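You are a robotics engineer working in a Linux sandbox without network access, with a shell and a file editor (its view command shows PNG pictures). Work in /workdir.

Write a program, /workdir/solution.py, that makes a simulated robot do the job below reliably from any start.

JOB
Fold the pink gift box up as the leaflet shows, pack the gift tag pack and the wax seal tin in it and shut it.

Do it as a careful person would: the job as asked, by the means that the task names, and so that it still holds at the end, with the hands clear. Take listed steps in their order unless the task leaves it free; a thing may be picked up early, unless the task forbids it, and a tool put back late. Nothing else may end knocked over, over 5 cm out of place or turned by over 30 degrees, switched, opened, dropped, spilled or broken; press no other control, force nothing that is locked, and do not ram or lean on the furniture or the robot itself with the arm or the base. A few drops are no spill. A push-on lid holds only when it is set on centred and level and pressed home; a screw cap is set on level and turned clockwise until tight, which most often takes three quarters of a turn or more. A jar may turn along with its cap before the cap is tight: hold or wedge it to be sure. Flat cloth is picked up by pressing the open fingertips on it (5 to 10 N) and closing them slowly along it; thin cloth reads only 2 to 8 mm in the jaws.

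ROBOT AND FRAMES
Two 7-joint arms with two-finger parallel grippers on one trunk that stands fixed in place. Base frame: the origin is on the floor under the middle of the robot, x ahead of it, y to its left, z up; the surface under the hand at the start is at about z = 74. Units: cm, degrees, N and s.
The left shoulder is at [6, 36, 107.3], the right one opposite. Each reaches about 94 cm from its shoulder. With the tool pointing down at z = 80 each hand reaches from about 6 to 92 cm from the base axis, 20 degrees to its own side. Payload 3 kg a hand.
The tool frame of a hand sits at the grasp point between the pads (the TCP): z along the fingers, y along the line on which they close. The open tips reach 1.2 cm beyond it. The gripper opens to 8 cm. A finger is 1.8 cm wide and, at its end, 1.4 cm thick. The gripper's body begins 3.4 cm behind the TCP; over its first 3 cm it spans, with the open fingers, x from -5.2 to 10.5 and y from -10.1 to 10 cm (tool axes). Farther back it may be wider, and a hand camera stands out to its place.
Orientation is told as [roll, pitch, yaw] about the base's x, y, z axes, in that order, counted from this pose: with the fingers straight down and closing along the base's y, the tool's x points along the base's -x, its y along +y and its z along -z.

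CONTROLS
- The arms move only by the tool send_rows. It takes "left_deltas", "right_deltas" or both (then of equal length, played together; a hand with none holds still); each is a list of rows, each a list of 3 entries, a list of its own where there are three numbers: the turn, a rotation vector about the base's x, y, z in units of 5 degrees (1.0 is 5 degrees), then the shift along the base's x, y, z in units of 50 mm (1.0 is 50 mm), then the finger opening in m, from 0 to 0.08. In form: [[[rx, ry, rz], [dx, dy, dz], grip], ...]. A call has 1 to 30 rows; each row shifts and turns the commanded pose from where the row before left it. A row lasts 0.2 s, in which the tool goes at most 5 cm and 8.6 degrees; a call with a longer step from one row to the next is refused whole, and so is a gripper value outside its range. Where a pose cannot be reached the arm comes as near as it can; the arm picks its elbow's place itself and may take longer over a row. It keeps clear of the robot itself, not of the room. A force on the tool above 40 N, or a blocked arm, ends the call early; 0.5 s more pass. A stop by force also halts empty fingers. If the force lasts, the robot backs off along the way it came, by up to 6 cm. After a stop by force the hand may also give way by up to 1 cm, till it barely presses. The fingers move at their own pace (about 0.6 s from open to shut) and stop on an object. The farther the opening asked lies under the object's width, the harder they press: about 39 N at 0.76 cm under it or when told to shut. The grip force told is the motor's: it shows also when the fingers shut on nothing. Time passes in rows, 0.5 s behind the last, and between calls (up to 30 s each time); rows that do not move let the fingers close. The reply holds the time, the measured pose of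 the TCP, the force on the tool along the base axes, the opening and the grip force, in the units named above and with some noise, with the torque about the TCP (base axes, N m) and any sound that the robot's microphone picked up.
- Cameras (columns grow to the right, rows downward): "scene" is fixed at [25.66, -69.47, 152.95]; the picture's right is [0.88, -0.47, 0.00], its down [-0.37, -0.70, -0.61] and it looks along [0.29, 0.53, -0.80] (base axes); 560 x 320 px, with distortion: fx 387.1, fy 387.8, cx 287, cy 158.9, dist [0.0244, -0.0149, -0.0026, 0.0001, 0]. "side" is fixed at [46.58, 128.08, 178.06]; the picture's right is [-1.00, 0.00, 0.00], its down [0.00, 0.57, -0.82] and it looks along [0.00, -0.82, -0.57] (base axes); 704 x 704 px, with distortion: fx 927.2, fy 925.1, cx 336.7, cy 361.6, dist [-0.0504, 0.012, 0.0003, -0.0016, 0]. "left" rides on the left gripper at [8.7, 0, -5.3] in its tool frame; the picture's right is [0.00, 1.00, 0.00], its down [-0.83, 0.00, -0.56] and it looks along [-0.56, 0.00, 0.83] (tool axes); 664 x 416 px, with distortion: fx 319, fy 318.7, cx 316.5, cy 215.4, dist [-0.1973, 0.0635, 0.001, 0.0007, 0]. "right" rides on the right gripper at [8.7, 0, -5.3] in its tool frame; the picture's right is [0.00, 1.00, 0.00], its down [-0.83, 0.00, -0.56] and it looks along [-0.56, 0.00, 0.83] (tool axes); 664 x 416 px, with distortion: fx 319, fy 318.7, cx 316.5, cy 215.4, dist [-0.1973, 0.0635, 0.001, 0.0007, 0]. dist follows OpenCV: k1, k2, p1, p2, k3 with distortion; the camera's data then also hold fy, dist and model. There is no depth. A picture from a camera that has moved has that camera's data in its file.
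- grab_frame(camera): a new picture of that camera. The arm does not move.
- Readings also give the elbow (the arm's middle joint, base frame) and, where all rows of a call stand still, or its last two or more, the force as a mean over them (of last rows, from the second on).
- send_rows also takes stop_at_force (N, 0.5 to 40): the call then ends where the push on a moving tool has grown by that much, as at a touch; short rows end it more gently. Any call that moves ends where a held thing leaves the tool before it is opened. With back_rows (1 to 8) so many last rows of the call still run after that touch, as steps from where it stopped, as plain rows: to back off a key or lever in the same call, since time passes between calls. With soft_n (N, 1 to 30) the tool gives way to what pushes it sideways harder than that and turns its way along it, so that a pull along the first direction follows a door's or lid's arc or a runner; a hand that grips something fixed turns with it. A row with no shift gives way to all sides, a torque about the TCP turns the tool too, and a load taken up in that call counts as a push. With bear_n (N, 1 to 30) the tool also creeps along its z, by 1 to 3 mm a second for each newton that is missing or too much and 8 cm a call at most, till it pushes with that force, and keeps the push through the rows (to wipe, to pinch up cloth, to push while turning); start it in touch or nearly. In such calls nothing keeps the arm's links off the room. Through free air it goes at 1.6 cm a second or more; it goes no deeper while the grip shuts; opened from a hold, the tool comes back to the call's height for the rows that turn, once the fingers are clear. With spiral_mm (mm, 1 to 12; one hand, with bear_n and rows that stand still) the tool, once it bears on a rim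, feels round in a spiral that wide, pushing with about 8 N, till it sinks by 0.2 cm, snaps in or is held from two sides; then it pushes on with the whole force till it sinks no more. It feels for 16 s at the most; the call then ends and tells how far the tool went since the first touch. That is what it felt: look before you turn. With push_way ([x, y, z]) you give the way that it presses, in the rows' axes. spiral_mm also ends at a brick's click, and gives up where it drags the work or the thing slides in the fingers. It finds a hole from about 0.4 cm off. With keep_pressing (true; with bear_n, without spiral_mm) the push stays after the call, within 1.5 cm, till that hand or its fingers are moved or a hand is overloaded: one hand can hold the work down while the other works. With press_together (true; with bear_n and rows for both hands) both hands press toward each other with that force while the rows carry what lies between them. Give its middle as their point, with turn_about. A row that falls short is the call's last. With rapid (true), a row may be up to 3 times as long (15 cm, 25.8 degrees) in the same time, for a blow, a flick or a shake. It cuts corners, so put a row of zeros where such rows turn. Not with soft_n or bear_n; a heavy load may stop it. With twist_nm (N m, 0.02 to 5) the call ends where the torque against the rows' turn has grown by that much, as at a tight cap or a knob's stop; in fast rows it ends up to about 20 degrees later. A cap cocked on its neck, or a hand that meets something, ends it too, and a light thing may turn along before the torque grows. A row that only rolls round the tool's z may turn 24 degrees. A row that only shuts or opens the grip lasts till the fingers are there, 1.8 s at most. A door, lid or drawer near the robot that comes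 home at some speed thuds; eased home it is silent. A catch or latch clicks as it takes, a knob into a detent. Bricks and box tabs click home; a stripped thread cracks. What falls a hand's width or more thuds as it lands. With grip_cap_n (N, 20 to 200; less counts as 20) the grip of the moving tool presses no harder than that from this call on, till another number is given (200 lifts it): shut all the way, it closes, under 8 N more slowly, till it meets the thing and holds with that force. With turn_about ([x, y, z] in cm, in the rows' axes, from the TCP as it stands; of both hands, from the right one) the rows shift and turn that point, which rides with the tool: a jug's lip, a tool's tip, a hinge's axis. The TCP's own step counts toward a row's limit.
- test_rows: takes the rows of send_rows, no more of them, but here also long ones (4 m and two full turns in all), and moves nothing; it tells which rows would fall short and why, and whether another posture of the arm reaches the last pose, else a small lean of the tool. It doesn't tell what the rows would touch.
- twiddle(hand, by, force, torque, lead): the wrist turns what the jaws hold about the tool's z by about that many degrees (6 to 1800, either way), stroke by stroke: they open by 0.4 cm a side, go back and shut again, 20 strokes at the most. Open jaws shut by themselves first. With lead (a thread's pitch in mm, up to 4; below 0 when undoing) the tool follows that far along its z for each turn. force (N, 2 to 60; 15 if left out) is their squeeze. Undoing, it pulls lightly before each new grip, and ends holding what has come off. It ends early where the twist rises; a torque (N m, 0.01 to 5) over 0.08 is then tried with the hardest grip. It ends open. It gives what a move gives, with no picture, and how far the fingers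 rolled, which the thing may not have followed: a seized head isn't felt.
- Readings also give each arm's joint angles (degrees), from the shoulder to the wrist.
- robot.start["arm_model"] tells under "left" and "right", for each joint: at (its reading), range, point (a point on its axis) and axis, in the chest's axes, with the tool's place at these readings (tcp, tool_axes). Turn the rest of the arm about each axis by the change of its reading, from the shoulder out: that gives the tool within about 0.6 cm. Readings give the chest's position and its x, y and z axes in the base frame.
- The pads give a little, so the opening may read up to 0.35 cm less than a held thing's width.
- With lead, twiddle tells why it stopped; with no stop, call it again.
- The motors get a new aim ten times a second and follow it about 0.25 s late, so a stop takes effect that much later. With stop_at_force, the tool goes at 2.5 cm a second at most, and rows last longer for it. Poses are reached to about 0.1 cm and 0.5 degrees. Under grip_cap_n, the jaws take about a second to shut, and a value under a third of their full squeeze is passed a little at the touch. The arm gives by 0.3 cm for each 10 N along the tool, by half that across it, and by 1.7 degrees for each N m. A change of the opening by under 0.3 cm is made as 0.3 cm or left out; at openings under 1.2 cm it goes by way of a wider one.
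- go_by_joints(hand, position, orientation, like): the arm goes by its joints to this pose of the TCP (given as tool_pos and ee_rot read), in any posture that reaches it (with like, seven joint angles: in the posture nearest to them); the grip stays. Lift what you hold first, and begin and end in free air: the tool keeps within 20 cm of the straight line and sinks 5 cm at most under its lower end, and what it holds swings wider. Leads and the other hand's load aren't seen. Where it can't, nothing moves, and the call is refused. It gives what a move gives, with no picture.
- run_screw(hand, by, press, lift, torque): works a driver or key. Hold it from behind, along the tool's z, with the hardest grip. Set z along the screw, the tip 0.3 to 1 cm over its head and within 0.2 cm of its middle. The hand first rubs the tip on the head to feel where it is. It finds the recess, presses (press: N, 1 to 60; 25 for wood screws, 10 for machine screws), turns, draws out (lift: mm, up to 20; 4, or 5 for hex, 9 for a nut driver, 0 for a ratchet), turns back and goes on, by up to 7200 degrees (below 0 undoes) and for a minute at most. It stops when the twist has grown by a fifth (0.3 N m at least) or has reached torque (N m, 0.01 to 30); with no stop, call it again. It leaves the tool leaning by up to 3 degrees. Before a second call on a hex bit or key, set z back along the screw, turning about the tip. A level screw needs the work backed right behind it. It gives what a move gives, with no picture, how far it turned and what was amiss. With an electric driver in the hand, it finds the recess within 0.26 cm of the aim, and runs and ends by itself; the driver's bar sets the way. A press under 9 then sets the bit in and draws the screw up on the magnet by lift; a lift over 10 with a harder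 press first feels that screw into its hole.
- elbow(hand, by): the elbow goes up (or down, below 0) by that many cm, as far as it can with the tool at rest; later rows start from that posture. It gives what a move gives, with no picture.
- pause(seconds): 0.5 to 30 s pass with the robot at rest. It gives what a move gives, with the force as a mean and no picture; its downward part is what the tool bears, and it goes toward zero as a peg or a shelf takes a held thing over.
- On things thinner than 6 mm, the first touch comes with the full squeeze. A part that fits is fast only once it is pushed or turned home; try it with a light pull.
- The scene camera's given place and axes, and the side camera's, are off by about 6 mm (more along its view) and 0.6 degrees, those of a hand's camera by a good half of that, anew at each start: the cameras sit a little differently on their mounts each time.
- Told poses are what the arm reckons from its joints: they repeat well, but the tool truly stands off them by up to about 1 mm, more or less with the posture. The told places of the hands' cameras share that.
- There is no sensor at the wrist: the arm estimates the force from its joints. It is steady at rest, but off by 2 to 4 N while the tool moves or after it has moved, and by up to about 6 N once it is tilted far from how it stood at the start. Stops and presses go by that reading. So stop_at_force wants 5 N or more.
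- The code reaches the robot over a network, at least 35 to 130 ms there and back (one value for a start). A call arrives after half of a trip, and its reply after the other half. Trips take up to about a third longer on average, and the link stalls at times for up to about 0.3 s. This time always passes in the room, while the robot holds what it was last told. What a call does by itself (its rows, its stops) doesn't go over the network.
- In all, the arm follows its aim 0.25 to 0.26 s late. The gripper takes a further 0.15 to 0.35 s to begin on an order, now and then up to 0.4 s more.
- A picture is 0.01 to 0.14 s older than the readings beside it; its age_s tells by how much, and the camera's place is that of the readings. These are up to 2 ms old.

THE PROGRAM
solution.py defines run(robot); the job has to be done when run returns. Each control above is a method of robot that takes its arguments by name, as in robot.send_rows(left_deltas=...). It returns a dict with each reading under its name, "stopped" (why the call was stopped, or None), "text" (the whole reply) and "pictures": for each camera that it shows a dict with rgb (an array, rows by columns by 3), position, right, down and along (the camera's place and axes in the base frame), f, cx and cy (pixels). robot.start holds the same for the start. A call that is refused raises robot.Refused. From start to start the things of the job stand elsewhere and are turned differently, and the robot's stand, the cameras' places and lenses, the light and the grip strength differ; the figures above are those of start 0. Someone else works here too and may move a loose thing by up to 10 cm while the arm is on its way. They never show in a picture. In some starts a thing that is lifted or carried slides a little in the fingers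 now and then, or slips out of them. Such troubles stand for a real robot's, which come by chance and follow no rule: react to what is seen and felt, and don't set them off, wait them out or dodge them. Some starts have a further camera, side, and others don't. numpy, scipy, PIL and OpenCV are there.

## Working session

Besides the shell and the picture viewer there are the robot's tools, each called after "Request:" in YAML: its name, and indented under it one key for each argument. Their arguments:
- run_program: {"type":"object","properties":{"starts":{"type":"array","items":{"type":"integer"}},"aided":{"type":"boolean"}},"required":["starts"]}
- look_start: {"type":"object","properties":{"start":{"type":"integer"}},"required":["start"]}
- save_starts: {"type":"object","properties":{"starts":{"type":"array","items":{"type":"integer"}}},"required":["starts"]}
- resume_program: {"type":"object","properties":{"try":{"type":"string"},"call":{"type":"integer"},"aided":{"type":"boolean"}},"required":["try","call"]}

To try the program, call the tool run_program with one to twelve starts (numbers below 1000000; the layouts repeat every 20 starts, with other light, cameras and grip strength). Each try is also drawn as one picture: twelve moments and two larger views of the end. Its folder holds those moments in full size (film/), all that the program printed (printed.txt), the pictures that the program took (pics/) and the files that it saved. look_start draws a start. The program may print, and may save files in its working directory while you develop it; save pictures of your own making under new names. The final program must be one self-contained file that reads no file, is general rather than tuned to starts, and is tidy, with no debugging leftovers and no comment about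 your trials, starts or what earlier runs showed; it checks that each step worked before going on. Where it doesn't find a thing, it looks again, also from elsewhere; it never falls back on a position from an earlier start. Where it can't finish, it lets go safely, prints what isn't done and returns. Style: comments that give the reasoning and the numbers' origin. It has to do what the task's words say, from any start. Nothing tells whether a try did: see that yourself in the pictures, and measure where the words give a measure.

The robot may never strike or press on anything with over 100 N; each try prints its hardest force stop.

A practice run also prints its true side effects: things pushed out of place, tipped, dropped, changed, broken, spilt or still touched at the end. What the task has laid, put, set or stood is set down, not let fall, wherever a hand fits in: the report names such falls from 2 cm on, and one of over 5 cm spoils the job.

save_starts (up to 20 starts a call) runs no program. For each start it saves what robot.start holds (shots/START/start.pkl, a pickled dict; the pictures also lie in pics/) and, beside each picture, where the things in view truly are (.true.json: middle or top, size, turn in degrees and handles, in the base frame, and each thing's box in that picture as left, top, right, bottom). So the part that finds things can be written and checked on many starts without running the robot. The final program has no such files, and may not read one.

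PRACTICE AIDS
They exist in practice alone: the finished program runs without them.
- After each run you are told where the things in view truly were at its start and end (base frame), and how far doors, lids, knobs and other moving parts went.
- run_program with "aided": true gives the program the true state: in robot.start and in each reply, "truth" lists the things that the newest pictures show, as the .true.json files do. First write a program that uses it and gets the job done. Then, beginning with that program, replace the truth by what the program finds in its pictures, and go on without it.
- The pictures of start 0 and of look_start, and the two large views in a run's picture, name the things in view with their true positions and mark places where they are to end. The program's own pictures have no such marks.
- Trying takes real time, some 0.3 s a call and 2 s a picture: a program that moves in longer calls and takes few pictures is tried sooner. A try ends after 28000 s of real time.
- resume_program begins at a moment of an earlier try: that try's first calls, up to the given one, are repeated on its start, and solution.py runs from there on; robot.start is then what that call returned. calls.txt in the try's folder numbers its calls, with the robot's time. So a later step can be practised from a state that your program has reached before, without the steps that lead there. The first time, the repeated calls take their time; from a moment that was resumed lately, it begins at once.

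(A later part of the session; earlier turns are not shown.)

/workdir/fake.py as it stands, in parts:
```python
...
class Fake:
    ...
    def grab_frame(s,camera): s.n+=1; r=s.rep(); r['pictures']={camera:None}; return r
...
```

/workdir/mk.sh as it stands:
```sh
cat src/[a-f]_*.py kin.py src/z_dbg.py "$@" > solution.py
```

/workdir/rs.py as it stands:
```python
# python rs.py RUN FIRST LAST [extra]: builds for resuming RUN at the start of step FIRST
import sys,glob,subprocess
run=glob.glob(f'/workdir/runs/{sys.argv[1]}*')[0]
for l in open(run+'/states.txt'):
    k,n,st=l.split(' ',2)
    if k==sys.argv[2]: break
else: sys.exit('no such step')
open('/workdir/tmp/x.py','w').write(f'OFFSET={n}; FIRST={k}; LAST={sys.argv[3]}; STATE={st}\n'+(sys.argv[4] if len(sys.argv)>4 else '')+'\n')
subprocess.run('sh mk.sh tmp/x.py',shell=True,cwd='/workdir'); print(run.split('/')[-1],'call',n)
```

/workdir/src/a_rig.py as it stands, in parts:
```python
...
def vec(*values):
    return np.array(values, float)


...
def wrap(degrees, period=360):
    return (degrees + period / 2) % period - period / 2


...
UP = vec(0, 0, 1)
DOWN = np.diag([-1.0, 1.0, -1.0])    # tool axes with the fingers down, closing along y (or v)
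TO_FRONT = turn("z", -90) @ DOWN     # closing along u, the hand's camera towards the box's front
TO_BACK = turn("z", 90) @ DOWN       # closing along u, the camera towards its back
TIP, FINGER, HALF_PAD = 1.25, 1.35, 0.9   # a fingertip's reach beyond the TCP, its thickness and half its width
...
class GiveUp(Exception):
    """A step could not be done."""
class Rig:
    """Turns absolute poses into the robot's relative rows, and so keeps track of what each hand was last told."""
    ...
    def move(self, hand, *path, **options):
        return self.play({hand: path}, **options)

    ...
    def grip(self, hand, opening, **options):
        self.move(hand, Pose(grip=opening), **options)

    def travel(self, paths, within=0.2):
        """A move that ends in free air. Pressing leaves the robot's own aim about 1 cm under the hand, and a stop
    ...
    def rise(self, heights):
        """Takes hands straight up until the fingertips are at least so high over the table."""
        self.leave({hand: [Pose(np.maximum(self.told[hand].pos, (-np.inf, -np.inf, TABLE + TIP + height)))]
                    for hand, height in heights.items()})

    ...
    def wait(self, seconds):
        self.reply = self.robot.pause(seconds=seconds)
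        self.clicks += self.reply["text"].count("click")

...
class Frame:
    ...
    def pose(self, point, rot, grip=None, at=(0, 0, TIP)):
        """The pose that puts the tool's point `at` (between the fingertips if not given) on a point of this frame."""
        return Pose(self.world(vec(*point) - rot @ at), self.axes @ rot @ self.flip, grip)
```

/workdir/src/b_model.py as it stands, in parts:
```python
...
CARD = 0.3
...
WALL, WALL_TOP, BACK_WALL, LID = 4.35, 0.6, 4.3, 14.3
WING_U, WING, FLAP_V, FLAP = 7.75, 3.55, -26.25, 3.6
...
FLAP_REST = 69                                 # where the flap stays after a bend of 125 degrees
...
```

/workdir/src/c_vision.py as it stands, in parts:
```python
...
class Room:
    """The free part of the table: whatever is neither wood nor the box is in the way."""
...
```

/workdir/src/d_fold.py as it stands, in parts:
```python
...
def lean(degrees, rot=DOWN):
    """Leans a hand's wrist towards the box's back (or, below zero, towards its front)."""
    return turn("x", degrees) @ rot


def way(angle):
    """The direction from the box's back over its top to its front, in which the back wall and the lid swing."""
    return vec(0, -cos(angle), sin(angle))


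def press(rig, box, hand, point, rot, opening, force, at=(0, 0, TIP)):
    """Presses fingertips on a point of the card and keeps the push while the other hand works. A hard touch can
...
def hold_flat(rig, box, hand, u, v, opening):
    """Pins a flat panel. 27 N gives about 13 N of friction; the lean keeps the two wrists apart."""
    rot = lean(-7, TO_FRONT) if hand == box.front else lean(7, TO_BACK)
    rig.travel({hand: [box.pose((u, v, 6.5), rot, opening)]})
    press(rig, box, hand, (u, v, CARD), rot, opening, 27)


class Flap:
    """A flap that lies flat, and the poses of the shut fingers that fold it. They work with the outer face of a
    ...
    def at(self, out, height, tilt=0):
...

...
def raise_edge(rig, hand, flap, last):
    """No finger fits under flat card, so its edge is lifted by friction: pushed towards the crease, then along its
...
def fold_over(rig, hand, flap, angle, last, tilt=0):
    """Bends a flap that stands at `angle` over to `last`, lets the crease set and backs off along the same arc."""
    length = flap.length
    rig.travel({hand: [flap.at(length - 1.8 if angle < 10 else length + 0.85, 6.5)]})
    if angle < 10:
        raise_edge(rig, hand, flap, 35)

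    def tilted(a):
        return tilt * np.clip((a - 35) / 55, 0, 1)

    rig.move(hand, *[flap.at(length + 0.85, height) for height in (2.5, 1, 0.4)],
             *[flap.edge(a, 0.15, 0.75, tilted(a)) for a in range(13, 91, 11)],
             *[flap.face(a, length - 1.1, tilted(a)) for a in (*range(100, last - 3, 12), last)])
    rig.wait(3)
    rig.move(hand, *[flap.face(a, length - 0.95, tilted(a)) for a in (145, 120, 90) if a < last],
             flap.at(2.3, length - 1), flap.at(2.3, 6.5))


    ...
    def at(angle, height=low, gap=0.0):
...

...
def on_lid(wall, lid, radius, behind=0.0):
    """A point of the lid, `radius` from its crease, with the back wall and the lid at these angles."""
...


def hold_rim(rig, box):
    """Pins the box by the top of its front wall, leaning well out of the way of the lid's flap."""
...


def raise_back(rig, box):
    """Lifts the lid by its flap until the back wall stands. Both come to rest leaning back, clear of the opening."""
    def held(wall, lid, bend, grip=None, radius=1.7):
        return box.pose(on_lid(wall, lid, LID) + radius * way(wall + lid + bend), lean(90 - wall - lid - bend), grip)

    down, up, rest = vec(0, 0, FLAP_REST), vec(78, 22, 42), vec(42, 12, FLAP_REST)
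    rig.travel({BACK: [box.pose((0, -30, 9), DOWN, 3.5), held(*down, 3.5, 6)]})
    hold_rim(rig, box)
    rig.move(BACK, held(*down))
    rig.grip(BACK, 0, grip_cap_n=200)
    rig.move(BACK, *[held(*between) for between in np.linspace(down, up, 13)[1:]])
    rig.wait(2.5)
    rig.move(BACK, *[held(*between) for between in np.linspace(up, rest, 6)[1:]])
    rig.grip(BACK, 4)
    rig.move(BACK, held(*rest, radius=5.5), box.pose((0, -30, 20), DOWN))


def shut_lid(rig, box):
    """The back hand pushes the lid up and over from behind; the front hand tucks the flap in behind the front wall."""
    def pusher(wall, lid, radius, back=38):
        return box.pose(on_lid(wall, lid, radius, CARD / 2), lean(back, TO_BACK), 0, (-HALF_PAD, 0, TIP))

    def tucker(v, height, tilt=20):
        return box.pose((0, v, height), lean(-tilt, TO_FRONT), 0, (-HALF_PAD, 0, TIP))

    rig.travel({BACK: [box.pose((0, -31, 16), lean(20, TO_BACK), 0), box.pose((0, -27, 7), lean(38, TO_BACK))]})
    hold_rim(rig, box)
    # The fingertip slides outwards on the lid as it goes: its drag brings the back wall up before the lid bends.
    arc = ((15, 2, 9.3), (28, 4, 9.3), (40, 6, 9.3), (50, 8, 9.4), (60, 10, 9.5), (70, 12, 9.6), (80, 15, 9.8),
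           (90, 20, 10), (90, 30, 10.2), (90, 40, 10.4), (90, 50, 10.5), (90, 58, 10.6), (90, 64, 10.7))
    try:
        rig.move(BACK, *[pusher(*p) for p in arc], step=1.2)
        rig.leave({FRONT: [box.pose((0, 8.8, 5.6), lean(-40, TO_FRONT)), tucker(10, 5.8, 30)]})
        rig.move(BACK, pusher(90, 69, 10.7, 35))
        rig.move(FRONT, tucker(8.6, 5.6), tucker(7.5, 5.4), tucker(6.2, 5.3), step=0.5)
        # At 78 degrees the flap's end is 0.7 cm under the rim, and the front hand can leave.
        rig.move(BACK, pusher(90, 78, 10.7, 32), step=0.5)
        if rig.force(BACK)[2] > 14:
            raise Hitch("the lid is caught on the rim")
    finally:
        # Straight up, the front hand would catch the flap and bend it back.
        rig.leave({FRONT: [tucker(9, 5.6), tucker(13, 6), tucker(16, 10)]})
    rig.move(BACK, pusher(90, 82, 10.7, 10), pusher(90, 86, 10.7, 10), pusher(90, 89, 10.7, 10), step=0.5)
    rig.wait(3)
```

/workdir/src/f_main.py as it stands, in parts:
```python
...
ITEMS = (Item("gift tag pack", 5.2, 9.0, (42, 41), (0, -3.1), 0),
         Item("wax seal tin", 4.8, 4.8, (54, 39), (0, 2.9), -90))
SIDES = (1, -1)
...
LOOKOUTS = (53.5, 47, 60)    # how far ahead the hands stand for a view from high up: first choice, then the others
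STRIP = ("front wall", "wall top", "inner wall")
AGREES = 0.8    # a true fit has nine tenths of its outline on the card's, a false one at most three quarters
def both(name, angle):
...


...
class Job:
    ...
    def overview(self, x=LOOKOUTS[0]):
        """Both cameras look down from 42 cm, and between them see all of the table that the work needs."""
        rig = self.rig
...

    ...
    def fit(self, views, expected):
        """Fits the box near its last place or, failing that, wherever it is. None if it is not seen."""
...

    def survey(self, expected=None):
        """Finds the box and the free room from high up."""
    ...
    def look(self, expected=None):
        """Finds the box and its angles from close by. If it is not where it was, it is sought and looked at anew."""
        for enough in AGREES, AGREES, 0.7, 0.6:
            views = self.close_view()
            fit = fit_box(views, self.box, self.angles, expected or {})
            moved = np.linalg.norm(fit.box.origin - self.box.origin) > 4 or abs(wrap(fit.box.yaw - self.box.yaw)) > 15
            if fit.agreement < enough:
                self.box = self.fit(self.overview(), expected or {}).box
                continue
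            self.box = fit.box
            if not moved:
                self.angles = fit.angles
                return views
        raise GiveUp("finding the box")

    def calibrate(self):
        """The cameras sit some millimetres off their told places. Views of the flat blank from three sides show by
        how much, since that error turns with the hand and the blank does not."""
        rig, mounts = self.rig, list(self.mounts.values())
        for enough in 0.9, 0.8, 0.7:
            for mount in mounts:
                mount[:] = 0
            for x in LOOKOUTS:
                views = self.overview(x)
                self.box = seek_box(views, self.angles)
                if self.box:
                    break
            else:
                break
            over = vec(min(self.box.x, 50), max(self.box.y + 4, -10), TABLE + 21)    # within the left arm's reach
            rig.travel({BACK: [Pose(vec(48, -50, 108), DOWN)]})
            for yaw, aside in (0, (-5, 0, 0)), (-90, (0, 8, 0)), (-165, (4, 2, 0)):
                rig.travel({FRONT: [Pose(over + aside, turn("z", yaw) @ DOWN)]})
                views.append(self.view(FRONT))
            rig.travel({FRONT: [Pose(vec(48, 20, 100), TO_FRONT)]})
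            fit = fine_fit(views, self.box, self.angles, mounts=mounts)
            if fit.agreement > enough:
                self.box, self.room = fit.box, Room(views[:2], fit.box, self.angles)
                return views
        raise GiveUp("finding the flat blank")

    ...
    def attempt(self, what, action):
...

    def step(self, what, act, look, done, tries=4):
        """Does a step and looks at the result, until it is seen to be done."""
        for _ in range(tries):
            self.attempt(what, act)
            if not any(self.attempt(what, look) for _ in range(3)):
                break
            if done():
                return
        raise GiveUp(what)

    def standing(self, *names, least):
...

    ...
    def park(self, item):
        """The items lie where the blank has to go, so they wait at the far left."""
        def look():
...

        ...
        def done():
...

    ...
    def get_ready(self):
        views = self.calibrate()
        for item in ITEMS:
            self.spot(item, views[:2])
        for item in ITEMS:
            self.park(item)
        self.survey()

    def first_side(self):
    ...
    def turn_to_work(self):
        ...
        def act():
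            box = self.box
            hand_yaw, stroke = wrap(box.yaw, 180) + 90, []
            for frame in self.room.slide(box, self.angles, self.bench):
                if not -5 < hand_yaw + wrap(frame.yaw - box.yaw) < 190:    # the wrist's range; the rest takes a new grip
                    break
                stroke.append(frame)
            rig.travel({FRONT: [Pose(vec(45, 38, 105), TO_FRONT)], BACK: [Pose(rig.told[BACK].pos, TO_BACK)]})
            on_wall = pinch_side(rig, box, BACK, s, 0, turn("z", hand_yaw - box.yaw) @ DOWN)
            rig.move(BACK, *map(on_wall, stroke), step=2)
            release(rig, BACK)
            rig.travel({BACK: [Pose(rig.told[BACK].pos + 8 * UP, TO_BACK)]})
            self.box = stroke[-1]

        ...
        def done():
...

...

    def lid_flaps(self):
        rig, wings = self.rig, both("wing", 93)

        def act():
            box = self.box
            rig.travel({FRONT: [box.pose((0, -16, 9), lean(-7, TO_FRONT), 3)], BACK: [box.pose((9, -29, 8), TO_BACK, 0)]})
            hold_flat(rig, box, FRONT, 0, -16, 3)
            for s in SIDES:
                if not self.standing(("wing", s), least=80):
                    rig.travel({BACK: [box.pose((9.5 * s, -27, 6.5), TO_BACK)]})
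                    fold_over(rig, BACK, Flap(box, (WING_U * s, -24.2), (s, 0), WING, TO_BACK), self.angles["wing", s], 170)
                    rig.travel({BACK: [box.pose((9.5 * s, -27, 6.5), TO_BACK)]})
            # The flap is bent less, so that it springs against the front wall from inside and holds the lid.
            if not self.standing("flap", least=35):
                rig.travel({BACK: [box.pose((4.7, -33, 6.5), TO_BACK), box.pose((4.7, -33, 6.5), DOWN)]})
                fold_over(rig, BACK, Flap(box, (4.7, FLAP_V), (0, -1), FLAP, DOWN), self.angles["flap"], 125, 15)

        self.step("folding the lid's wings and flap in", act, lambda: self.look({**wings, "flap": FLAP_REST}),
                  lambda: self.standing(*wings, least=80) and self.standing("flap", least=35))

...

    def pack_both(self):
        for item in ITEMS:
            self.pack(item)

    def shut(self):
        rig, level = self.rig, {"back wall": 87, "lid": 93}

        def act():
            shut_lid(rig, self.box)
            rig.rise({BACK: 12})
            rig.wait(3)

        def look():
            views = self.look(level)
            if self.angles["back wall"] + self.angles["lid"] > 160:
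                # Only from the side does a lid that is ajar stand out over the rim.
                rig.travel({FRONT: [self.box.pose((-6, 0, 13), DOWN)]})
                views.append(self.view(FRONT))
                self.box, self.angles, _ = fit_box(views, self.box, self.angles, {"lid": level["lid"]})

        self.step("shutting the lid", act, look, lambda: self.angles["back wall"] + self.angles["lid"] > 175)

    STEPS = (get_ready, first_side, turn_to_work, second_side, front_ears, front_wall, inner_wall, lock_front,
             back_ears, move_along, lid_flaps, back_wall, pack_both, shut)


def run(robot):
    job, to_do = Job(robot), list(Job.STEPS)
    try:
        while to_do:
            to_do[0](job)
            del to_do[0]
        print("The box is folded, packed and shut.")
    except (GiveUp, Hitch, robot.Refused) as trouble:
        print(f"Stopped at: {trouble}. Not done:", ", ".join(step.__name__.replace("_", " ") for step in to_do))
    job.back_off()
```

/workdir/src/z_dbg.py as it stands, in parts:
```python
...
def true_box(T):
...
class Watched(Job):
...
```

```bash
cd /workdir && python - <<'E'
def sub(path, a, b):
    s=open(path).read(); assert s.count(a)==1,(path,a,s.count(a)); open(path,'w').write(s.replace(a,b))
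def cut(path, a, b, new):
    s=open(path).read(); i=s.index(a); j=s.index(b,i); open(path,'w').write(s[:i]+new+s[j:])
d,f='src/d_fold.py','src/f_main.py'
cut(d,'def raise_back(','def shut_lid(','''def hold_lid(rig, box, wall, lid):
    """Pins the lid on the table. Where it stands a little, the fingertips meet it at the spot that they are to hold,
    since the box slides more easily than they do."""
    rot, edge, radius = lean(-7, TO_FRONT), (-HALF_PAD, 0, TIP), 5
    spot = on_lid(wall, lid, radius, -CARD / 2)
    rig.travel({FRONT: [box.pose(spot + 7 * UP, rot, 3, edge)]})
    rig.move(FRONT, box.pose(vec(*spot[:2], max(spot[2], 2.1)), rot, 3, edge), step=2)
    press(rig, box, FRONT, on_lid(0, 0, radius - HALF_PAD, -CARD / 2), rot, 3, 27)


def lid_flap(rig, box):
    """Brings the back hand to the lid's flap. It works off the middle, where the two wrists are farther apart."""
    rig.travel({BACK: [box.pose((4.7, -33, 6.5), TO_BACK, 0), box.pose((4.7, -33, 6.5), DOWN)]})
    return Flap(box, (4.7, FLAP_V), (0, -1), FLAP, DOWN)


def lift_back(rig, box, wall, lid, bend):
    """Lifts back wall, lid and flap off the table as one strip, until it stays high enough to be taken hold of."""
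    def under(wall, lid, bend, tilt, reach):
        end = on_lid(wall, lid, LID) + FLAP * way(wall + lid + bend) + CARD / 2 * way(wall + lid + bend - 90)
        return box.pose(end + (4.7, 0, 0) - reach * way(90 - tilt), lean(tilt), 0, (0, FINGER, TIP))

    flap = lid_flap(rig, box)
    if wall + lid + bend < 10:
        hold_lid(rig, box, wall, lid)    # held farther off, the strip would buckle under the push on its edge
        rig.move(BACK, flap.at(FLAP - 1.8, 6))
        raise_edge(rig, BACK, flap, 35)
        rig.move(BACK, flap.at(FLAP + 0.85, 2.5))
    rig.move(BACK, *[flap.at(FLAP + 0.85, height) for height in (2.5, 1, 0.4)])
    rig.rise({FRONT: 6.5})
    hold_flat(rig, box, FRONT, 0, -3, 3)
    rig.move(BACK, *[under(*p) for p in ((0, 0, 14, 0, 0.6), (0, 0, 24, 10, 1), (2, 1, 30, 20, 1.3), (8, 4, 30, 30, 1.5),
                                         (15, 8, 30, 35, 1.5), (30, 14, 28, 40, 1.5), (55, 21, 22, 40, 1.5))], step=2)
    rig.wait(2)
    rig.move(BACK, under(25, 6, 15, 40, 1.5), box.pose((4.7, -36, 10), lean(30)))


def swing_lid(rig, box, start, far, rest):
    """Takes the lid by its flap and bends the creases of back wall, lid and flap from the angles `start` to `far`.
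    It lets go at `rest`, about where they spring back to."""
    def held(wall, lid, bend, grip=None, radius=1.7):
        return box.pose(on_lid(wall, lid, LID) + radius * way(wall + lid + bend), lean(90 - wall - lid - bend), grip)

    rig.travel({BACK: [box.pose((0, -33, 22), DOWN, 4), held(*start, 4, 7.5)]})
    hold_rim(rig, box)
    rig.move(BACK, held(*start))
    rig.grip(BACK, 0, grip_cap_n=200)
    rig.move(BACK, *[held(*between) for between in np.linspace(start, far, 13)[1:]])
    rig.wait(2.5)
    rig.move(BACK, *[held(*between) for between in np.linspace(far, rest, 6)[1:]])
    rig.grip(BACK, 4)
    rig.move(BACK, held(*rest, radius=7.5), box.pose((0, -33, 22), DOWN))


''')
sub(d,'''    if angle < 10:
        raise_edge(rig, hand, flap, 35)
''','''    if angle < 10:
        raise_edge(rig, hand, flap, 35)
    push = 0.15 if angle < 10 else 0.45    # an edge that was only seen, not felt, is known to 3 mm
''')
sub(d,'flap.edge(a, 0.15, 0.75, tilted(a))','flap.edge(a, push, 0.75, tilted(a))')
cut(f,'    def lid_flaps(','    def pack_both(','''    def swing(self, what, far, rest, done):
        self.step(what, lambda: swing_lid(self.rig, self.box, [self.angles[name] for name in BACK_STRIP], far, rest),
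                  lambda: self.look(dict(zip(BACK_STRIP, rest))), done)

    def back_wall(self):
        self.step("lifting the lid off the table", lambda: lift_back(self.rig, self.box, *map(self.angles.get, BACK_STRIP)),
                  lambda: self.look(dict(zip(BACK_STRIP, (20, 13, 16)))),
                  lambda: self.angles["back wall"] + self.angles["lid"] > 22)
        self.swing("folding the back wall up", (90, 8, 12), (44, 11, 16), lambda: self.standing("back wall", least=30))

    def lid_flaps(self):
        """These creases need the table behind them, so the lid is laid back for them and then stood up again."""
        rig, wings = self.rig, both("wing", 93)

        def act():
            box = self.box
            rig.travel({BACK: [box.pose((9, -33, 8), TO_BACK, 0)]})
            hold_lid(rig, box, self.angles["back wall"], self.angles["lid"])
            for s in SIDES:
                if not self.standing(("wing", s), least=80):
                    rig.travel({BACK: [box.pose((9.5 * s, -27, 6.5), TO_BACK)]})
                    fold_over(rig, BACK, Flap(box, (WING_U * s, -24.2), (s, 0), WING, TO_BACK), self.angles["wing", s], 170)
                    rig.travel({BACK: [box.pose((9.5 * s, -27, 6.5), TO_BACK)]})
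            # The flap is bent less, so that it springs against the front wall from inside and holds the lid.
            if not self.standing("flap", least=35):
                fold_over(rig, BACK, lid_flap(rig, box), self.angles["flap"], 125, 15)
            rig.travel({BACK: [box.pose((4.7, -35, 8), DOWN)]})

        self.swing("laying the lid back", (0, 24, 24), (17, 13, 16), lambda: not self.standing("back wall", least=26))
        self.step("folding the lid's wings and flap in", act, lambda: self.look({**wings, "flap": FLAP_REST, "back wall": 12, "lid": 6}),
                  lambda: self.standing(*wings, least=80) and self.standing("flap", least=35))
        self.swing("standing the lid up again", (78, 22, 42), (40, 10, FLAP_REST), lambda: self.standing("back wall", least=26))

''')
sub(f,'move_along, lid_flaps, back_wall, pack_both','move_along, back_wall, lid_flaps, pack_both')
sub(f,'''STRIP = ("front wall", "wall top", "inner wall")''','''STRIP, BACK_STRIP = ("front wall", "wall top", "inner wall"), ("back wall", "lid", "flap")''')
E
python rs.py 071_start3 10 13
```

```text
071_start3 call 205
```

Request:
resume_program:
  try: "071_start3"
  call: 205
  aided: true

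```text
start 3: the program ran to its end; ended at 696 s after 178 calls; force stops 0; side effects: none; picture: runs/075_start3/film.png
truly, at the start (base frame, cm): pink gift box middle [45.1, -11.9, 74.1], turned 178.0 degrees; gift tag pack middle [39.4, 16.8, 74.8], turned 87.0 degrees; pink gift box inside top [45.1, -12.0, 74.3], turned 178.0 degrees; wax seal tin middle [49.1, 17.7, 74.8], turned -77.0 degrees; pink gift box left back ear middle [55.1, -21.9, 74.1], turned to 0.0 degrees (shut 90.0, open 0.0); pink gift box left side middle [55.4, -12.2, 74.1], turned to 0.0 degrees (shut 90.0, open 0.0); pink gift box left lid wing middle [53.8, -31.5, 74.1], turned to 0.0 degrees (shut 90.0, open 0.0); pink gift box back wall middle [44.8, -21.7, 74.1], turned to -0.0 degrees (shut 90.0, open 0.0); pink gift box left front ear middle [55.7, -2.2, 74.1], turned to -0.0 degrees (shut 90.0, open 0.0); pink gift box lid middle [44.5, -31.0, 74.1], turned to 0.0 degrees (shut 90.0, open 0.0); gift box leaflet middle [88.3, -13.3, 87.3], turned -92.0 degrees; roller handle middle [64.0, -41.1, 76.5], turned -90.0 degrees; pink gift box front wall middle [45.4, -2.0, 74.1], turned to -0.0 degrees (shut 90.0, open 0.0); pink gift box wall top middle [45.5, 0.5, 74.1], turned to -0.0 degrees (shut 90.0, open 0.0); pink gift box lid flap middle [44.2, -39.8, 74.1], turned to 0.0 degrees (shut 90.0, open 0.0); pink gift box right back ear middle [34.5, -21.3, 74.1], turned to 0.0 degrees (shut 90.0, open 0.0)
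truly, at the end (base frame, cm): pink gift box middle [43.5, 18.5, 74.1], turned -179.0 degrees; gift tag pack middle [43.5, 15.5, 75.1], turned 91.0 degrees; pink gift box inside top [43.5, 18.4, 74.3], turned -179.0 degrees; pink gift box lid middle [43.5, 17.8, 78.3], turned to 94.3 degrees (shut 90.0, open 0.0); pink gift box right lid wing middle [35.8, 18.0, 76.6], turned to 91.7 degrees (shut 90.0, open 0.0); pink gift box right side middle [35.3, 18.4, 76.3], turned to 89.4 degrees (shut 90.0, open 0.0); pink gift box wall top middle [43.4, 25.9, 78.5], turned to 78.7 degrees (shut 90.0, open 0.0); pink gift box right back ear middle [37.8, 11.1, 76.3], turned to 89.7 degrees (shut 90.0, open 0.0); pink gift box lid flap middle [43.4, 25.0, 76.4], turned to 85.4 degrees (shut 90.0, open 0.0); pink gift box inner wall middle [43.4, 25.5, 76.5], turned to 100.2 degrees (shut 90.0, open 0.0); pink gift box front wall middle [43.4, 26.2, 76.3], turned to 89.4 degrees (shut 90.0, open 0.0); pink gift box back wall middle [43.6, 10.8, 76.3], turned to 87.2 degrees (shut 90.0, open 0.0); pink gift box left lid wing middle [51.1, 18.1, 76.6], turned to 91.6 degrees (shut 90.0, open 0.0); pink gift box left back ear middle [49.3, 11.2, 76.3], turned to 89.3 degrees (shut 90.0, open 0.0); pink gift box left side middle [51.6, 18.6, 76.3], turned to 89.4 degrees (shut 90.0, open 0.0); iron type holder middle [64.0, 9.0, 75.0], turned -90.0 degrees
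truly, parts that move: pink gift box left back ear turns from 90 (shut) to 0 (open) degrees: 0 at the start, 0 to 89.3 on the way, 89.3 at the end; pink gift box left side turns from 90 (shut) to 0 (open) degrees: 0 at the start, 0 to 89.5 on the way, 89.4 at the end; pink gift box left lid wing turns from 90 (shut) to 0 (open) degrees: 0 at the start, -0.1 to 161.1 on the way, 91.6 at the end; pink gift box back wall turns from 90 (shut) to 0 (open) degrees: -0 at the start, -0.1 to 90.6 on the way, 87.2 at the end; pink gift box left front ear turns from 90 (shut) to 0 (open) degrees: -0 at the start, -0 to 90.1 on the way, 89.5 at the end; pink gift box lid turns from 90 (shut) to 0 (open) degrees: 0 at the start, 0 to 94.3 on the way, 94.3 at the end; pink gift box front wall turns from 90 (shut) to 0 (open) degrees: -0 at the start, -0 to 90.6 on the way, 89.4 at the end; pink gift box wall top turns from 90 (shut) to 0 (open) degrees: -0 at the start, -0 to 79.6 on the way, 78.7 at the end
== 10 back_wall
[229|401] 43.1 19.0 0.2 q1.00 err 0.03 0.04 -0.3 BW=11/0 LID=23/19 FL=16/17
[243|428] 43.3 18.8 0.3 q0.99 err 0.06 0.03 -0.2 BW=25/0 LID=19/20 FL=16/13
[257|456] 43.3 18.6 0.6 q0.99 err 0.04 0.03 0.0 BW=31/0 LID=16/20 FL=16/14
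== 11 lid_flaps
[271|485] 43.4 18.6 0.3 q0.99 err 0.06 0.08 -0.3 BW=8/0 LID=22/19 FL=16/15
[310|563] 43.4 18.4 0.4 q0.98 err 0.03 0.04 -0.1 w+=92/92 w-=92/92 FL=69/71 BW=15/0 LID=7/15
[324|591] 43.5 18.1 0.5 q0.98 err 0.03 0.02 -0.0 BW=30/0 LID=11/20 FL=69/66
== 12 pack_both
   327 pack 42.0 41.0 0 s0.83 err 0.1 0.0
[336|615] 43.6 18.1 0.6 q0.98 err 0.05 -0.01 0.0 
   336 pack 43.7 15.1 0 s0.86 err 0.3 -0.0
   339 tin 53.7 39.1 0 s0.91 err -0.1 0.2
packing the wax seal tin: stopped in row 10 (left hand): the held thing left the tool
[351|637] 43.5 18.1 0.5 q0.99 err 0.01 0.02 -0.1 
   351 tin 44.7 33.8 0 s0.89 err 0.1 0.1
   354 tin 44.6 33.8 0 s0.91 err -0.0 0.1
[363|654] 43.5 18.1 0.6 q0.98 err 0.01 -0.01 0.0 
   363 tin 43.5 20.8 0 s0.92 err 0.0 -0.1
== 13 shut
[381|692] 43.5 18.5 0.5 q1.00 err 0.01 -0.04 -0.1 BW=86/87 LID=91/94
DONE 86.10179976777872 92.8699932641037
```

```bash
cd /workdir && cat > tmp/e1.py <<'E'
_wait=Rig.wait
def wait(s,t):
    _wait(s,t); R=s.robot
    for c in 'scene','side': R.grab_frame(camera=c)
    b,a=true_box(R.T); print('   wait',R.n,t,R.T['pink gift box']['centre'],R.T['pink gift box']['tilt'],[round(a[n]) for n in BACK_STRIP], R.T['back wall']['centre'])
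Rig.wait=wait
_tell=Watched.tell
def tell(s,*a):
    s.rig.robot.grab_frame(camera='scene'); _tell(s,*a)
Watched.tell=tell
E
python rs.py 071_start3 10 10 "$(cat tmp/e1.py)"
```

```text
071_start3 call 205
```

Request:
resume_program:
  try: "071_start3"
  call: 205
  aided: true

```text
start 3: the program ran to its end; ended at 461 s after 62 calls; force stops 0; side effects: none; picture: runs/076_start3/film.png
truly, at the start (base frame, cm): pink gift box middle [45.1, -11.9, 74.1], turned 178.0 degrees; gift tag pack middle [39.4, 16.8, 74.8], turned 87.0 degrees; pink gift box inside top [45.1, -12.0, 74.3], turned 178.0 degrees; wax seal tin middle [49.1, 17.7, 74.8], turned -77.0 degrees; pink gift box left back ear middle [55.1, -21.9, 74.1], turned to 0.0 degrees (shut 90.0, open 0.0); pink gift box left side middle [55.4, -12.2, 74.1], turned to 0.0 degrees (shut 90.0, open 0.0); pink gift box left lid wing middle [53.8, -31.5, 74.1], turned to 0.0 degrees (shut 90.0, open 0.0); pink gift box back wall middle [44.8, -21.7, 74.1], turned to -0.0 degrees (shut 90.0, open 0.0); pink gift box left front ear middle [55.7, -2.2, 74.1], turned to -0.0 degrees (shut 90.0, open 0.0); pink gift box lid middle [44.5, -31.0, 74.1], turned to 0.0 degrees (shut 90.0, open 0.0); gift box leaflet middle [88.3, -13.3, 87.3], turned -92.0 degrees; roller handle middle [64.0, -41.1, 76.5], turned -90.0 degrees; pink gift box front wall middle [45.4, -2.0, 74.1], turned to -0.0 degrees (shut 90.0, open 0.0); pink gift box wall top middle [45.5, 0.5, 74.1], turned to -0.0 degrees (shut 90.0, open 0.0); pink gift box lid flap middle [44.2, -39.8, 74.1], turned to 0.0 degrees (shut 90.0, open 0.0); pink gift box right back ear middle [34.5, -21.3, 74.1], turned to 0.0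 degrees (shut 90.0, open 0.0)
truly, at the end (base frame, cm): pink gift box middle [43.3, 18.6, 74.1], turned -179.0 degrees; gift tag pack middle [41.9, 41.0, 74.8], turned 90.0 degrees; pink gift box inside top [43.3, 18.4, 74.3], turned -179.0 degrees; wax seal tin middle [53.8, 38.9, 74.8], turned -77.0 degrees; pink gift box lid flap middle [43.7, -2.7, 88.9], turned to 14.1 degrees (shut 90.0, open 0.0); pink gift box wall top middle [43.2, 25.9, 78.5], turned to 79.4 degrees (shut 90.0, open 0.0); pink gift box inner wall middle [43.2, 25.6, 76.5], turned to 99.4 degrees (shut 90.0, open 0.0); pink gift box front wall middle [43.2, 26.3, 76.3], turned to 89.4 degrees (shut 90.0, open 0.0); pink gift box lid middle [43.6, 2.7, 81.9], turned to 17.1 degrees (shut 90.0, open 0.0); pink gift box left side middle [51.5, 18.7, 76.3], turned to 89.4 degrees (shut 90.0, open 0.0); pink gift box right side middle [35.1, 18.5, 76.3], turned to 88.6 degrees (shut 90.0, open 0.0); pink gift box right lid wing middle [34.3, 2.3, 82.1], turned to 0.3 degrees (shut 90.0, open 0.0); pink gift box left lid wing middle [52.9, 2.6, 82.1], turned to 0.3 degrees (shut 90.0, open 0.0); pink gift box left back ear middle [49.2, 11.3, 76.3], turned to 89.0 degrees (shut 90.0, open 0.0); pink gift box right back ear middle [37.7, 11.1, 76.3], turned to 87.7 degrees (shut 90.0, open 0.0); pink gift box back wall middle [43.5, 9.1, 75.3], turned to 32.5 degrees (shut 90.0, open 0.0)
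truly, parts that move: pink gift box left back ear turns from 90 (shut) to 0 (open) degrees: 0 at the start, 0 to 89.1 on the way, 89 at the end; pink gift box left side turns from 90 (shut) to 0 (open) degrees: 0 at the start, 0 to 89.5 on the way, 89.4 at the end; pink gift box left lid wing turns from 90 (shut) to 0 (open) degrees: 0 at the start, 0 to 0.3 on the way, 0.3 at the end; pink gift box back wall turns from 90 (shut) to 0 (open) degrees: -0 at the start, -0.1 to 43.9 on the way, 32.5 at the end; pink gift box left front ear turns from 90 (shut) to 0 (open) degrees: -0 at the start, -0 to 89.8 on the way, 89.5 at the end; pink gift box lid turns from 90 (shut) to 0 (open) degrees: 0 at the start, 0 to 38.8 on the way, 17.1 at the end; pink gift box front wall turns from 90 (shut) to 0 (open) degrees: -0 at the start, -0 to 90.4 on the way, 89.4 at the end; pink gift box wall top turns from 90 (shut) to 0 (open) degrees: -0 at the start, -0 to 79.6 on the way, 79.4 at the end
== 10 back_wall
   wait 227 2 [43.1, 19.0, 74.1] 0 [44, 39, 19] [43.2, 9.8, 75.6]
[232|401] 43.2 19.0 0.2 q0.99 err 0.05 0.03 -0.4 BW=14/44 LID=18/16 FL=16/16
   wait 242 2.5 [43.3, 18.9, 74.5] 3 [44, 36, 5] [43.2, 9.8, 75.6]
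[249|429] 43.3 18.8 0.4 q1.00 err 0.04 0.05 -0.1 BW=26/44 LID=20/17 FL=16/13
   wait 260 2.5 [43.4, 18.7, 74.4] 2 [44, 32, 7] [43.2, 9.8, 75.6]
[267|459] 43.4 18.6 0.7 q0.99 err 0.11 -0.01 -0.3 BW=31/44 LID=18/17 FL=16/14
DONE 31.16006010911026 17.843323781170568
```

```bash
cd /workdir && python - <<'E'
import re
def sub(path, a, b):
    s=open(path).read(); assert s.count(a)==1,(path,a,s.count(a)); open(path,'w').write(s.replace(a,b))
def cut(path, a, b, new):
    s=open(path).read(); i=s.index(a); j=s.index(b,i); open(path,'w').write(s[:i]+new+s[j:])
d,f,c,a,b='src/d_fold.py','src/f_main.py','src/c_vision.py','src/a_rig.py','src/b_model.py'
cut(f,'    def swing(','    def pack_both(','''    def lid_slope(self):
        return self.angles["back wall"] + self.angles["lid"]

    def swing(self, what, far, rest, done):
        self.step(what, lambda: swing_lid(self.rig, self.box, [self.angles[name] for name in BACK_STRIP], far, rest),
                  lambda: self.look(dict(zip(BACK_STRIP, rest))), done)

    def fold_back_wall(self):
        """The lid's crease gives a third of the bend, so the wall is upright once the lid leans over the box."""
        def lift():
            lift_back(self.rig, self.box, *map(self.angles.get, BACK_STRIP))

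        self.step("lifting the lid off the table", lift, lambda: self.look(dict(zip(BACK_STRIP, (16, 16, 16)))),
                  lambda: self.lid_slope() > 22)
        self.swing("folding the back wall up", (90, 32, 10), (38, 19, 15), lambda: self.lid_slope() > 44)

    def fold_wings_and_flap(self):
        """These creases need the table behind them, so the lid is laid back for them and then stood up again."""
        rig, wings = self.rig, both("wing", 93)

        def act():
            box = self.box
            rig.travel({BACK: [box.pose((9, -33, 8), TO_BACK, 0)]})
            hold_lid(rig, box, self.angles["back wall"], self.angles["lid"])
            for s in SIDES:
                if not self.standing(("wing", s), least=80):
                    wing, beside = Flap(box, (WING_U * s, -24.2), (s, 0), WING, TO_BACK), (9.5 * s, -27, 6.5)
                    rig.travel({BACK: [box.pose(beside, TO_BACK)]})
                    fold_over(rig, BACK, wing, self.angles["wing", s], 170)
                    rig.travel({BACK: [box.pose(beside, TO_BACK)]})
            # The flap is bent less, so that it springs against the front wall from inside and holds the lid.
            if not self.standing("flap", least=35):
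                fold_over(rig, BACK, lid_flap(rig, box), self.angles["flap"], 125, 15)
            rig.travel({BACK: [box.pose((4.7, -35, 8), DOWN)]})

        self.swing("laying the lid back", (0, 24, 24), (12, 19, 16), lambda: self.lid_slope() < 42)
        self.step("folding the lid's wings and flap in", act,
                  lambda: self.look({**wings, **dict(zip(BACK_STRIP, (10, 12, FLAP_REST)))}),
                  lambda: self.standing(*wings, least=80) and self.standing("flap", least=35))
        self.swing("standing the lid up again", (78, 22, 42), (32, 14, FLAP_REST), lambda: self.lid_slope() > 32)

''')
sub(f,'if self.angles["back wall"] + self.angles["lid"] > 160:','if self.lid_slope() > 160:')
sub(f,'lambda: self.angles["back wall"] + self.angles["lid"] > 175)','lambda: self.lid_slope() > 175)')
s=open(f).read()
for o,n in dict(get_ready='clear_table',first_side='fold_first_side',turn_to_work='place_blank',second_side='fold_second_side',front_ears='fold_front_ears',front_wall='fold_front_wall',inner_wall='fold_inner_wall',lock_front='lock_inner_wall',back_ears='fold_back_ears',move_along='move_box_along',pack_both='pack_items',shut='shut_box').items():
    assert s.count(f'def {o}(')==1,o
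    s=s.replace(f'def {o}(',f'def {n}(')
open(f,'w').write(s)
cut(f,'    STEPS = (','\n\ndef run','''    STEPS = (clear_table, fold_first_side, place_blank, fold_second_side, fold_front_ears, fold_front_wall,
             fold_inner_wall, lock_inner_wall, fold_back_ears, move_box_along, fold_back_wall, fold_wings_and_flap,
             pack_items, shut_box)
''')
sub(f,'''    def step(self, what, act, look, done, tries=4):
        """Does a step and looks at the result, until it is seen to be done."""
        for _ in range(tries):
            self.attempt(what, act)
            if not any(self.attempt(what, look) for _ in range(3)):
                break
            if done():
''','''    def insist(self, what, action):
        if not any(self.attempt(what, action) for _ in range(3)):
            raise GiveUp(what)

    def step(self, what, act, look, done, tries=4):
        """Does a step and looks at the result, until it is seen to be done."""
        for _ in range(tries):
            self.attempt(what, act)
            self.insist(what, look)
            if done():
''')
sub(f,'''        views = self.calibrate()
        for item in ITEMS:
            self.spot(item, views[:2])
        for item in ITEMS:
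            self.park(item)
        self.survey()
''','''        def find_all():
            views = self.calibrate()
            for item in ITEMS:
                self.spot(item, views)

        self.insist("finding the things", find_all)
        for item in ITEMS:
            self.park(item)
        self.insist("finding the blank", self.survey)
''')
sub(f,'''Room(views[:2], fit.box, self.angles)
                return views
''','''Room(views[:2], fit.box, self.angles)
                return views[:2]
''')
sub(f,'''                self.box = self.fit(self.overview(), expected or {}).box
''','''                self.box = (self.fit(self.overview(), expected or {}) or fit).box
''')
sub(f,'''                if not -5 < hand_yaw + wrap(frame.yaw - box.yaw) < 190:    # the wrist's range; the rest takes a new grip
                    break
''','''                if stroke and not -5 < hand_yaw + wrap(frame.yaw - box.yaw) < 190:
                    break    # the end of the wrist's range; the rest takes a new grip
''')
sub(f,'except (GiveUp, Hitch, robot.Refused) as trouble:','except (GiveUp, robot.Refused) as trouble:')
E
grep -n "def fit(" -A9 src/f_main.py; awk 'length>120{print FILENAME":"FNR": "$0}' src/[a-f]_*.py
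```

```text
53:    def fit(self, views, expected):
54-        """Fits the box near its last place or, failing that, wherever it is. None if it is not seen."""
55-        fits = [fit_box(views, self.box, self.angles, expected)] if self.box else []
56-        if not fits or fits[0].agreement < AGREES:
57-            found = seek_box(views, fits[0].angles if fits else self.angles)
58-            fits += [fit_box(views, found, self.angles, expected)] if found else []
59-        return max(fits, key=lambda fit: fit.agreement, default=None)
60-
61-    def survey(self, expected=None):
62-        """Finds the box and the free room from high up."""
src/a_rig.py:93:             n = int(np.ceil(max(max(np.linalg.norm(r) / 8.4, np.linalg.norm(d) / step, 1) for _, r, d in legs.values())))
src/a_rig.py:99:             self.reply = self.robot.send_rows(**{h + "_deltas": r[first:first + 30] for h, r in rows.items()}, **options)
src/b_model.py:31:                 ("side", "floor", (HALF_U, 0), (1, 0), [(HALF_U, -EAR_V), (12.5, -EAR_V), (12.5, EAR_V), (HALF_U, EAR_V)]),
src/c_vision.py:100:     best = optimize.minimize(lambda pose: -overlap(views, Frame(*pose), corners), start, method="Nelder-Mead", options=steps)
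src/c_vision.py:131:         return view, faces, view.at(ndimage.binary_erosion(view.seen, iterations=4) & ~inner, edge_points(corners, faces)) > 0.5
src/c_vision.py:135:         return np.concatenate([view.at(view.outside, edge_points(corners, faces)[used]) for view, faces, used in outlines])
src/c_vision.py:195:         maps = {colour: np.float32(view.laid_flat(getattr(view, colour), ITEM_HEIGHT + CARD / 2)) for colour in top_pattern(item, 0)}
src/c_vision.py:217:         return np.minimum(ndimage.map_coordinates(self.clear, cells, order=0, mode="nearest"), points[..., 0] - self.PLINTH)
src/c_vision.py:225:         toll for coming within 2.5 cm of anything. The blank is 47 cm long, and may have to swing round between things."""
src/c_vision.py:226:         yaws, xs, ys = goal.yaw + np.arange(-270, 271, 5), goal.x + np.arange(-6, 19, 1.5), goal.y + np.arange(-42, 10, 1.5)
src/c_vision.py:234:             cheaper = np.minimum(cost, toll + ndimage.grey_erosion(cost, structure=-np.linalg.norm(steps, axis=0), mode="nearest"))
src/d_fold.py:18:             rig.move(hand, *[box.pose(vec(*point) + over * UP, rot, opening, at) for over in (1.8, 0.9, 0.45, 0.2, 0.05, -0.1)])
src/d_fold.py:217:         rig.move(FRONT, *[trailing(box, *p) for p in ((10, 2.6, 6.5, 25), (7.9, 3.5, 6.5, 25), (8, 3.5, 4.2, 22))], step=1.2)
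src/d_fold.py:306:     rig.move(BACK, *[under(*p) for p in ((0, 0, 14, 0, 0.6), (0, 0, 24, 10, 1), (2, 1, 30, 20, 1.3), (8, 4, 30, 30, 1.5),
src/f_main.py:49:                     for hand, pose in ((FRONT, box.pose((0, 9, 18), TO_FRONT, 8)), (BACK, box.pose((0, -35, 16), TO_BACK)))})
src/f_main.py:217:             rig.move(FRONT, Pose(spot.world((0, 0, lift + grasp))), *path, Pose(vec(*route[-1][:2], TABLE + floor + grasp + 2)),
src/f_main.py:272:         self.step("folding the first side up", act, lambda: self.survey(side_up(s)), lambda: self.standing(("side", s), least=68))
src/f_main.py:327:         self.step("creasing the inner wall", lambda: crease_inner_wall(self.rig, self.box, [self.angles[n] for n in STRIP]),
```

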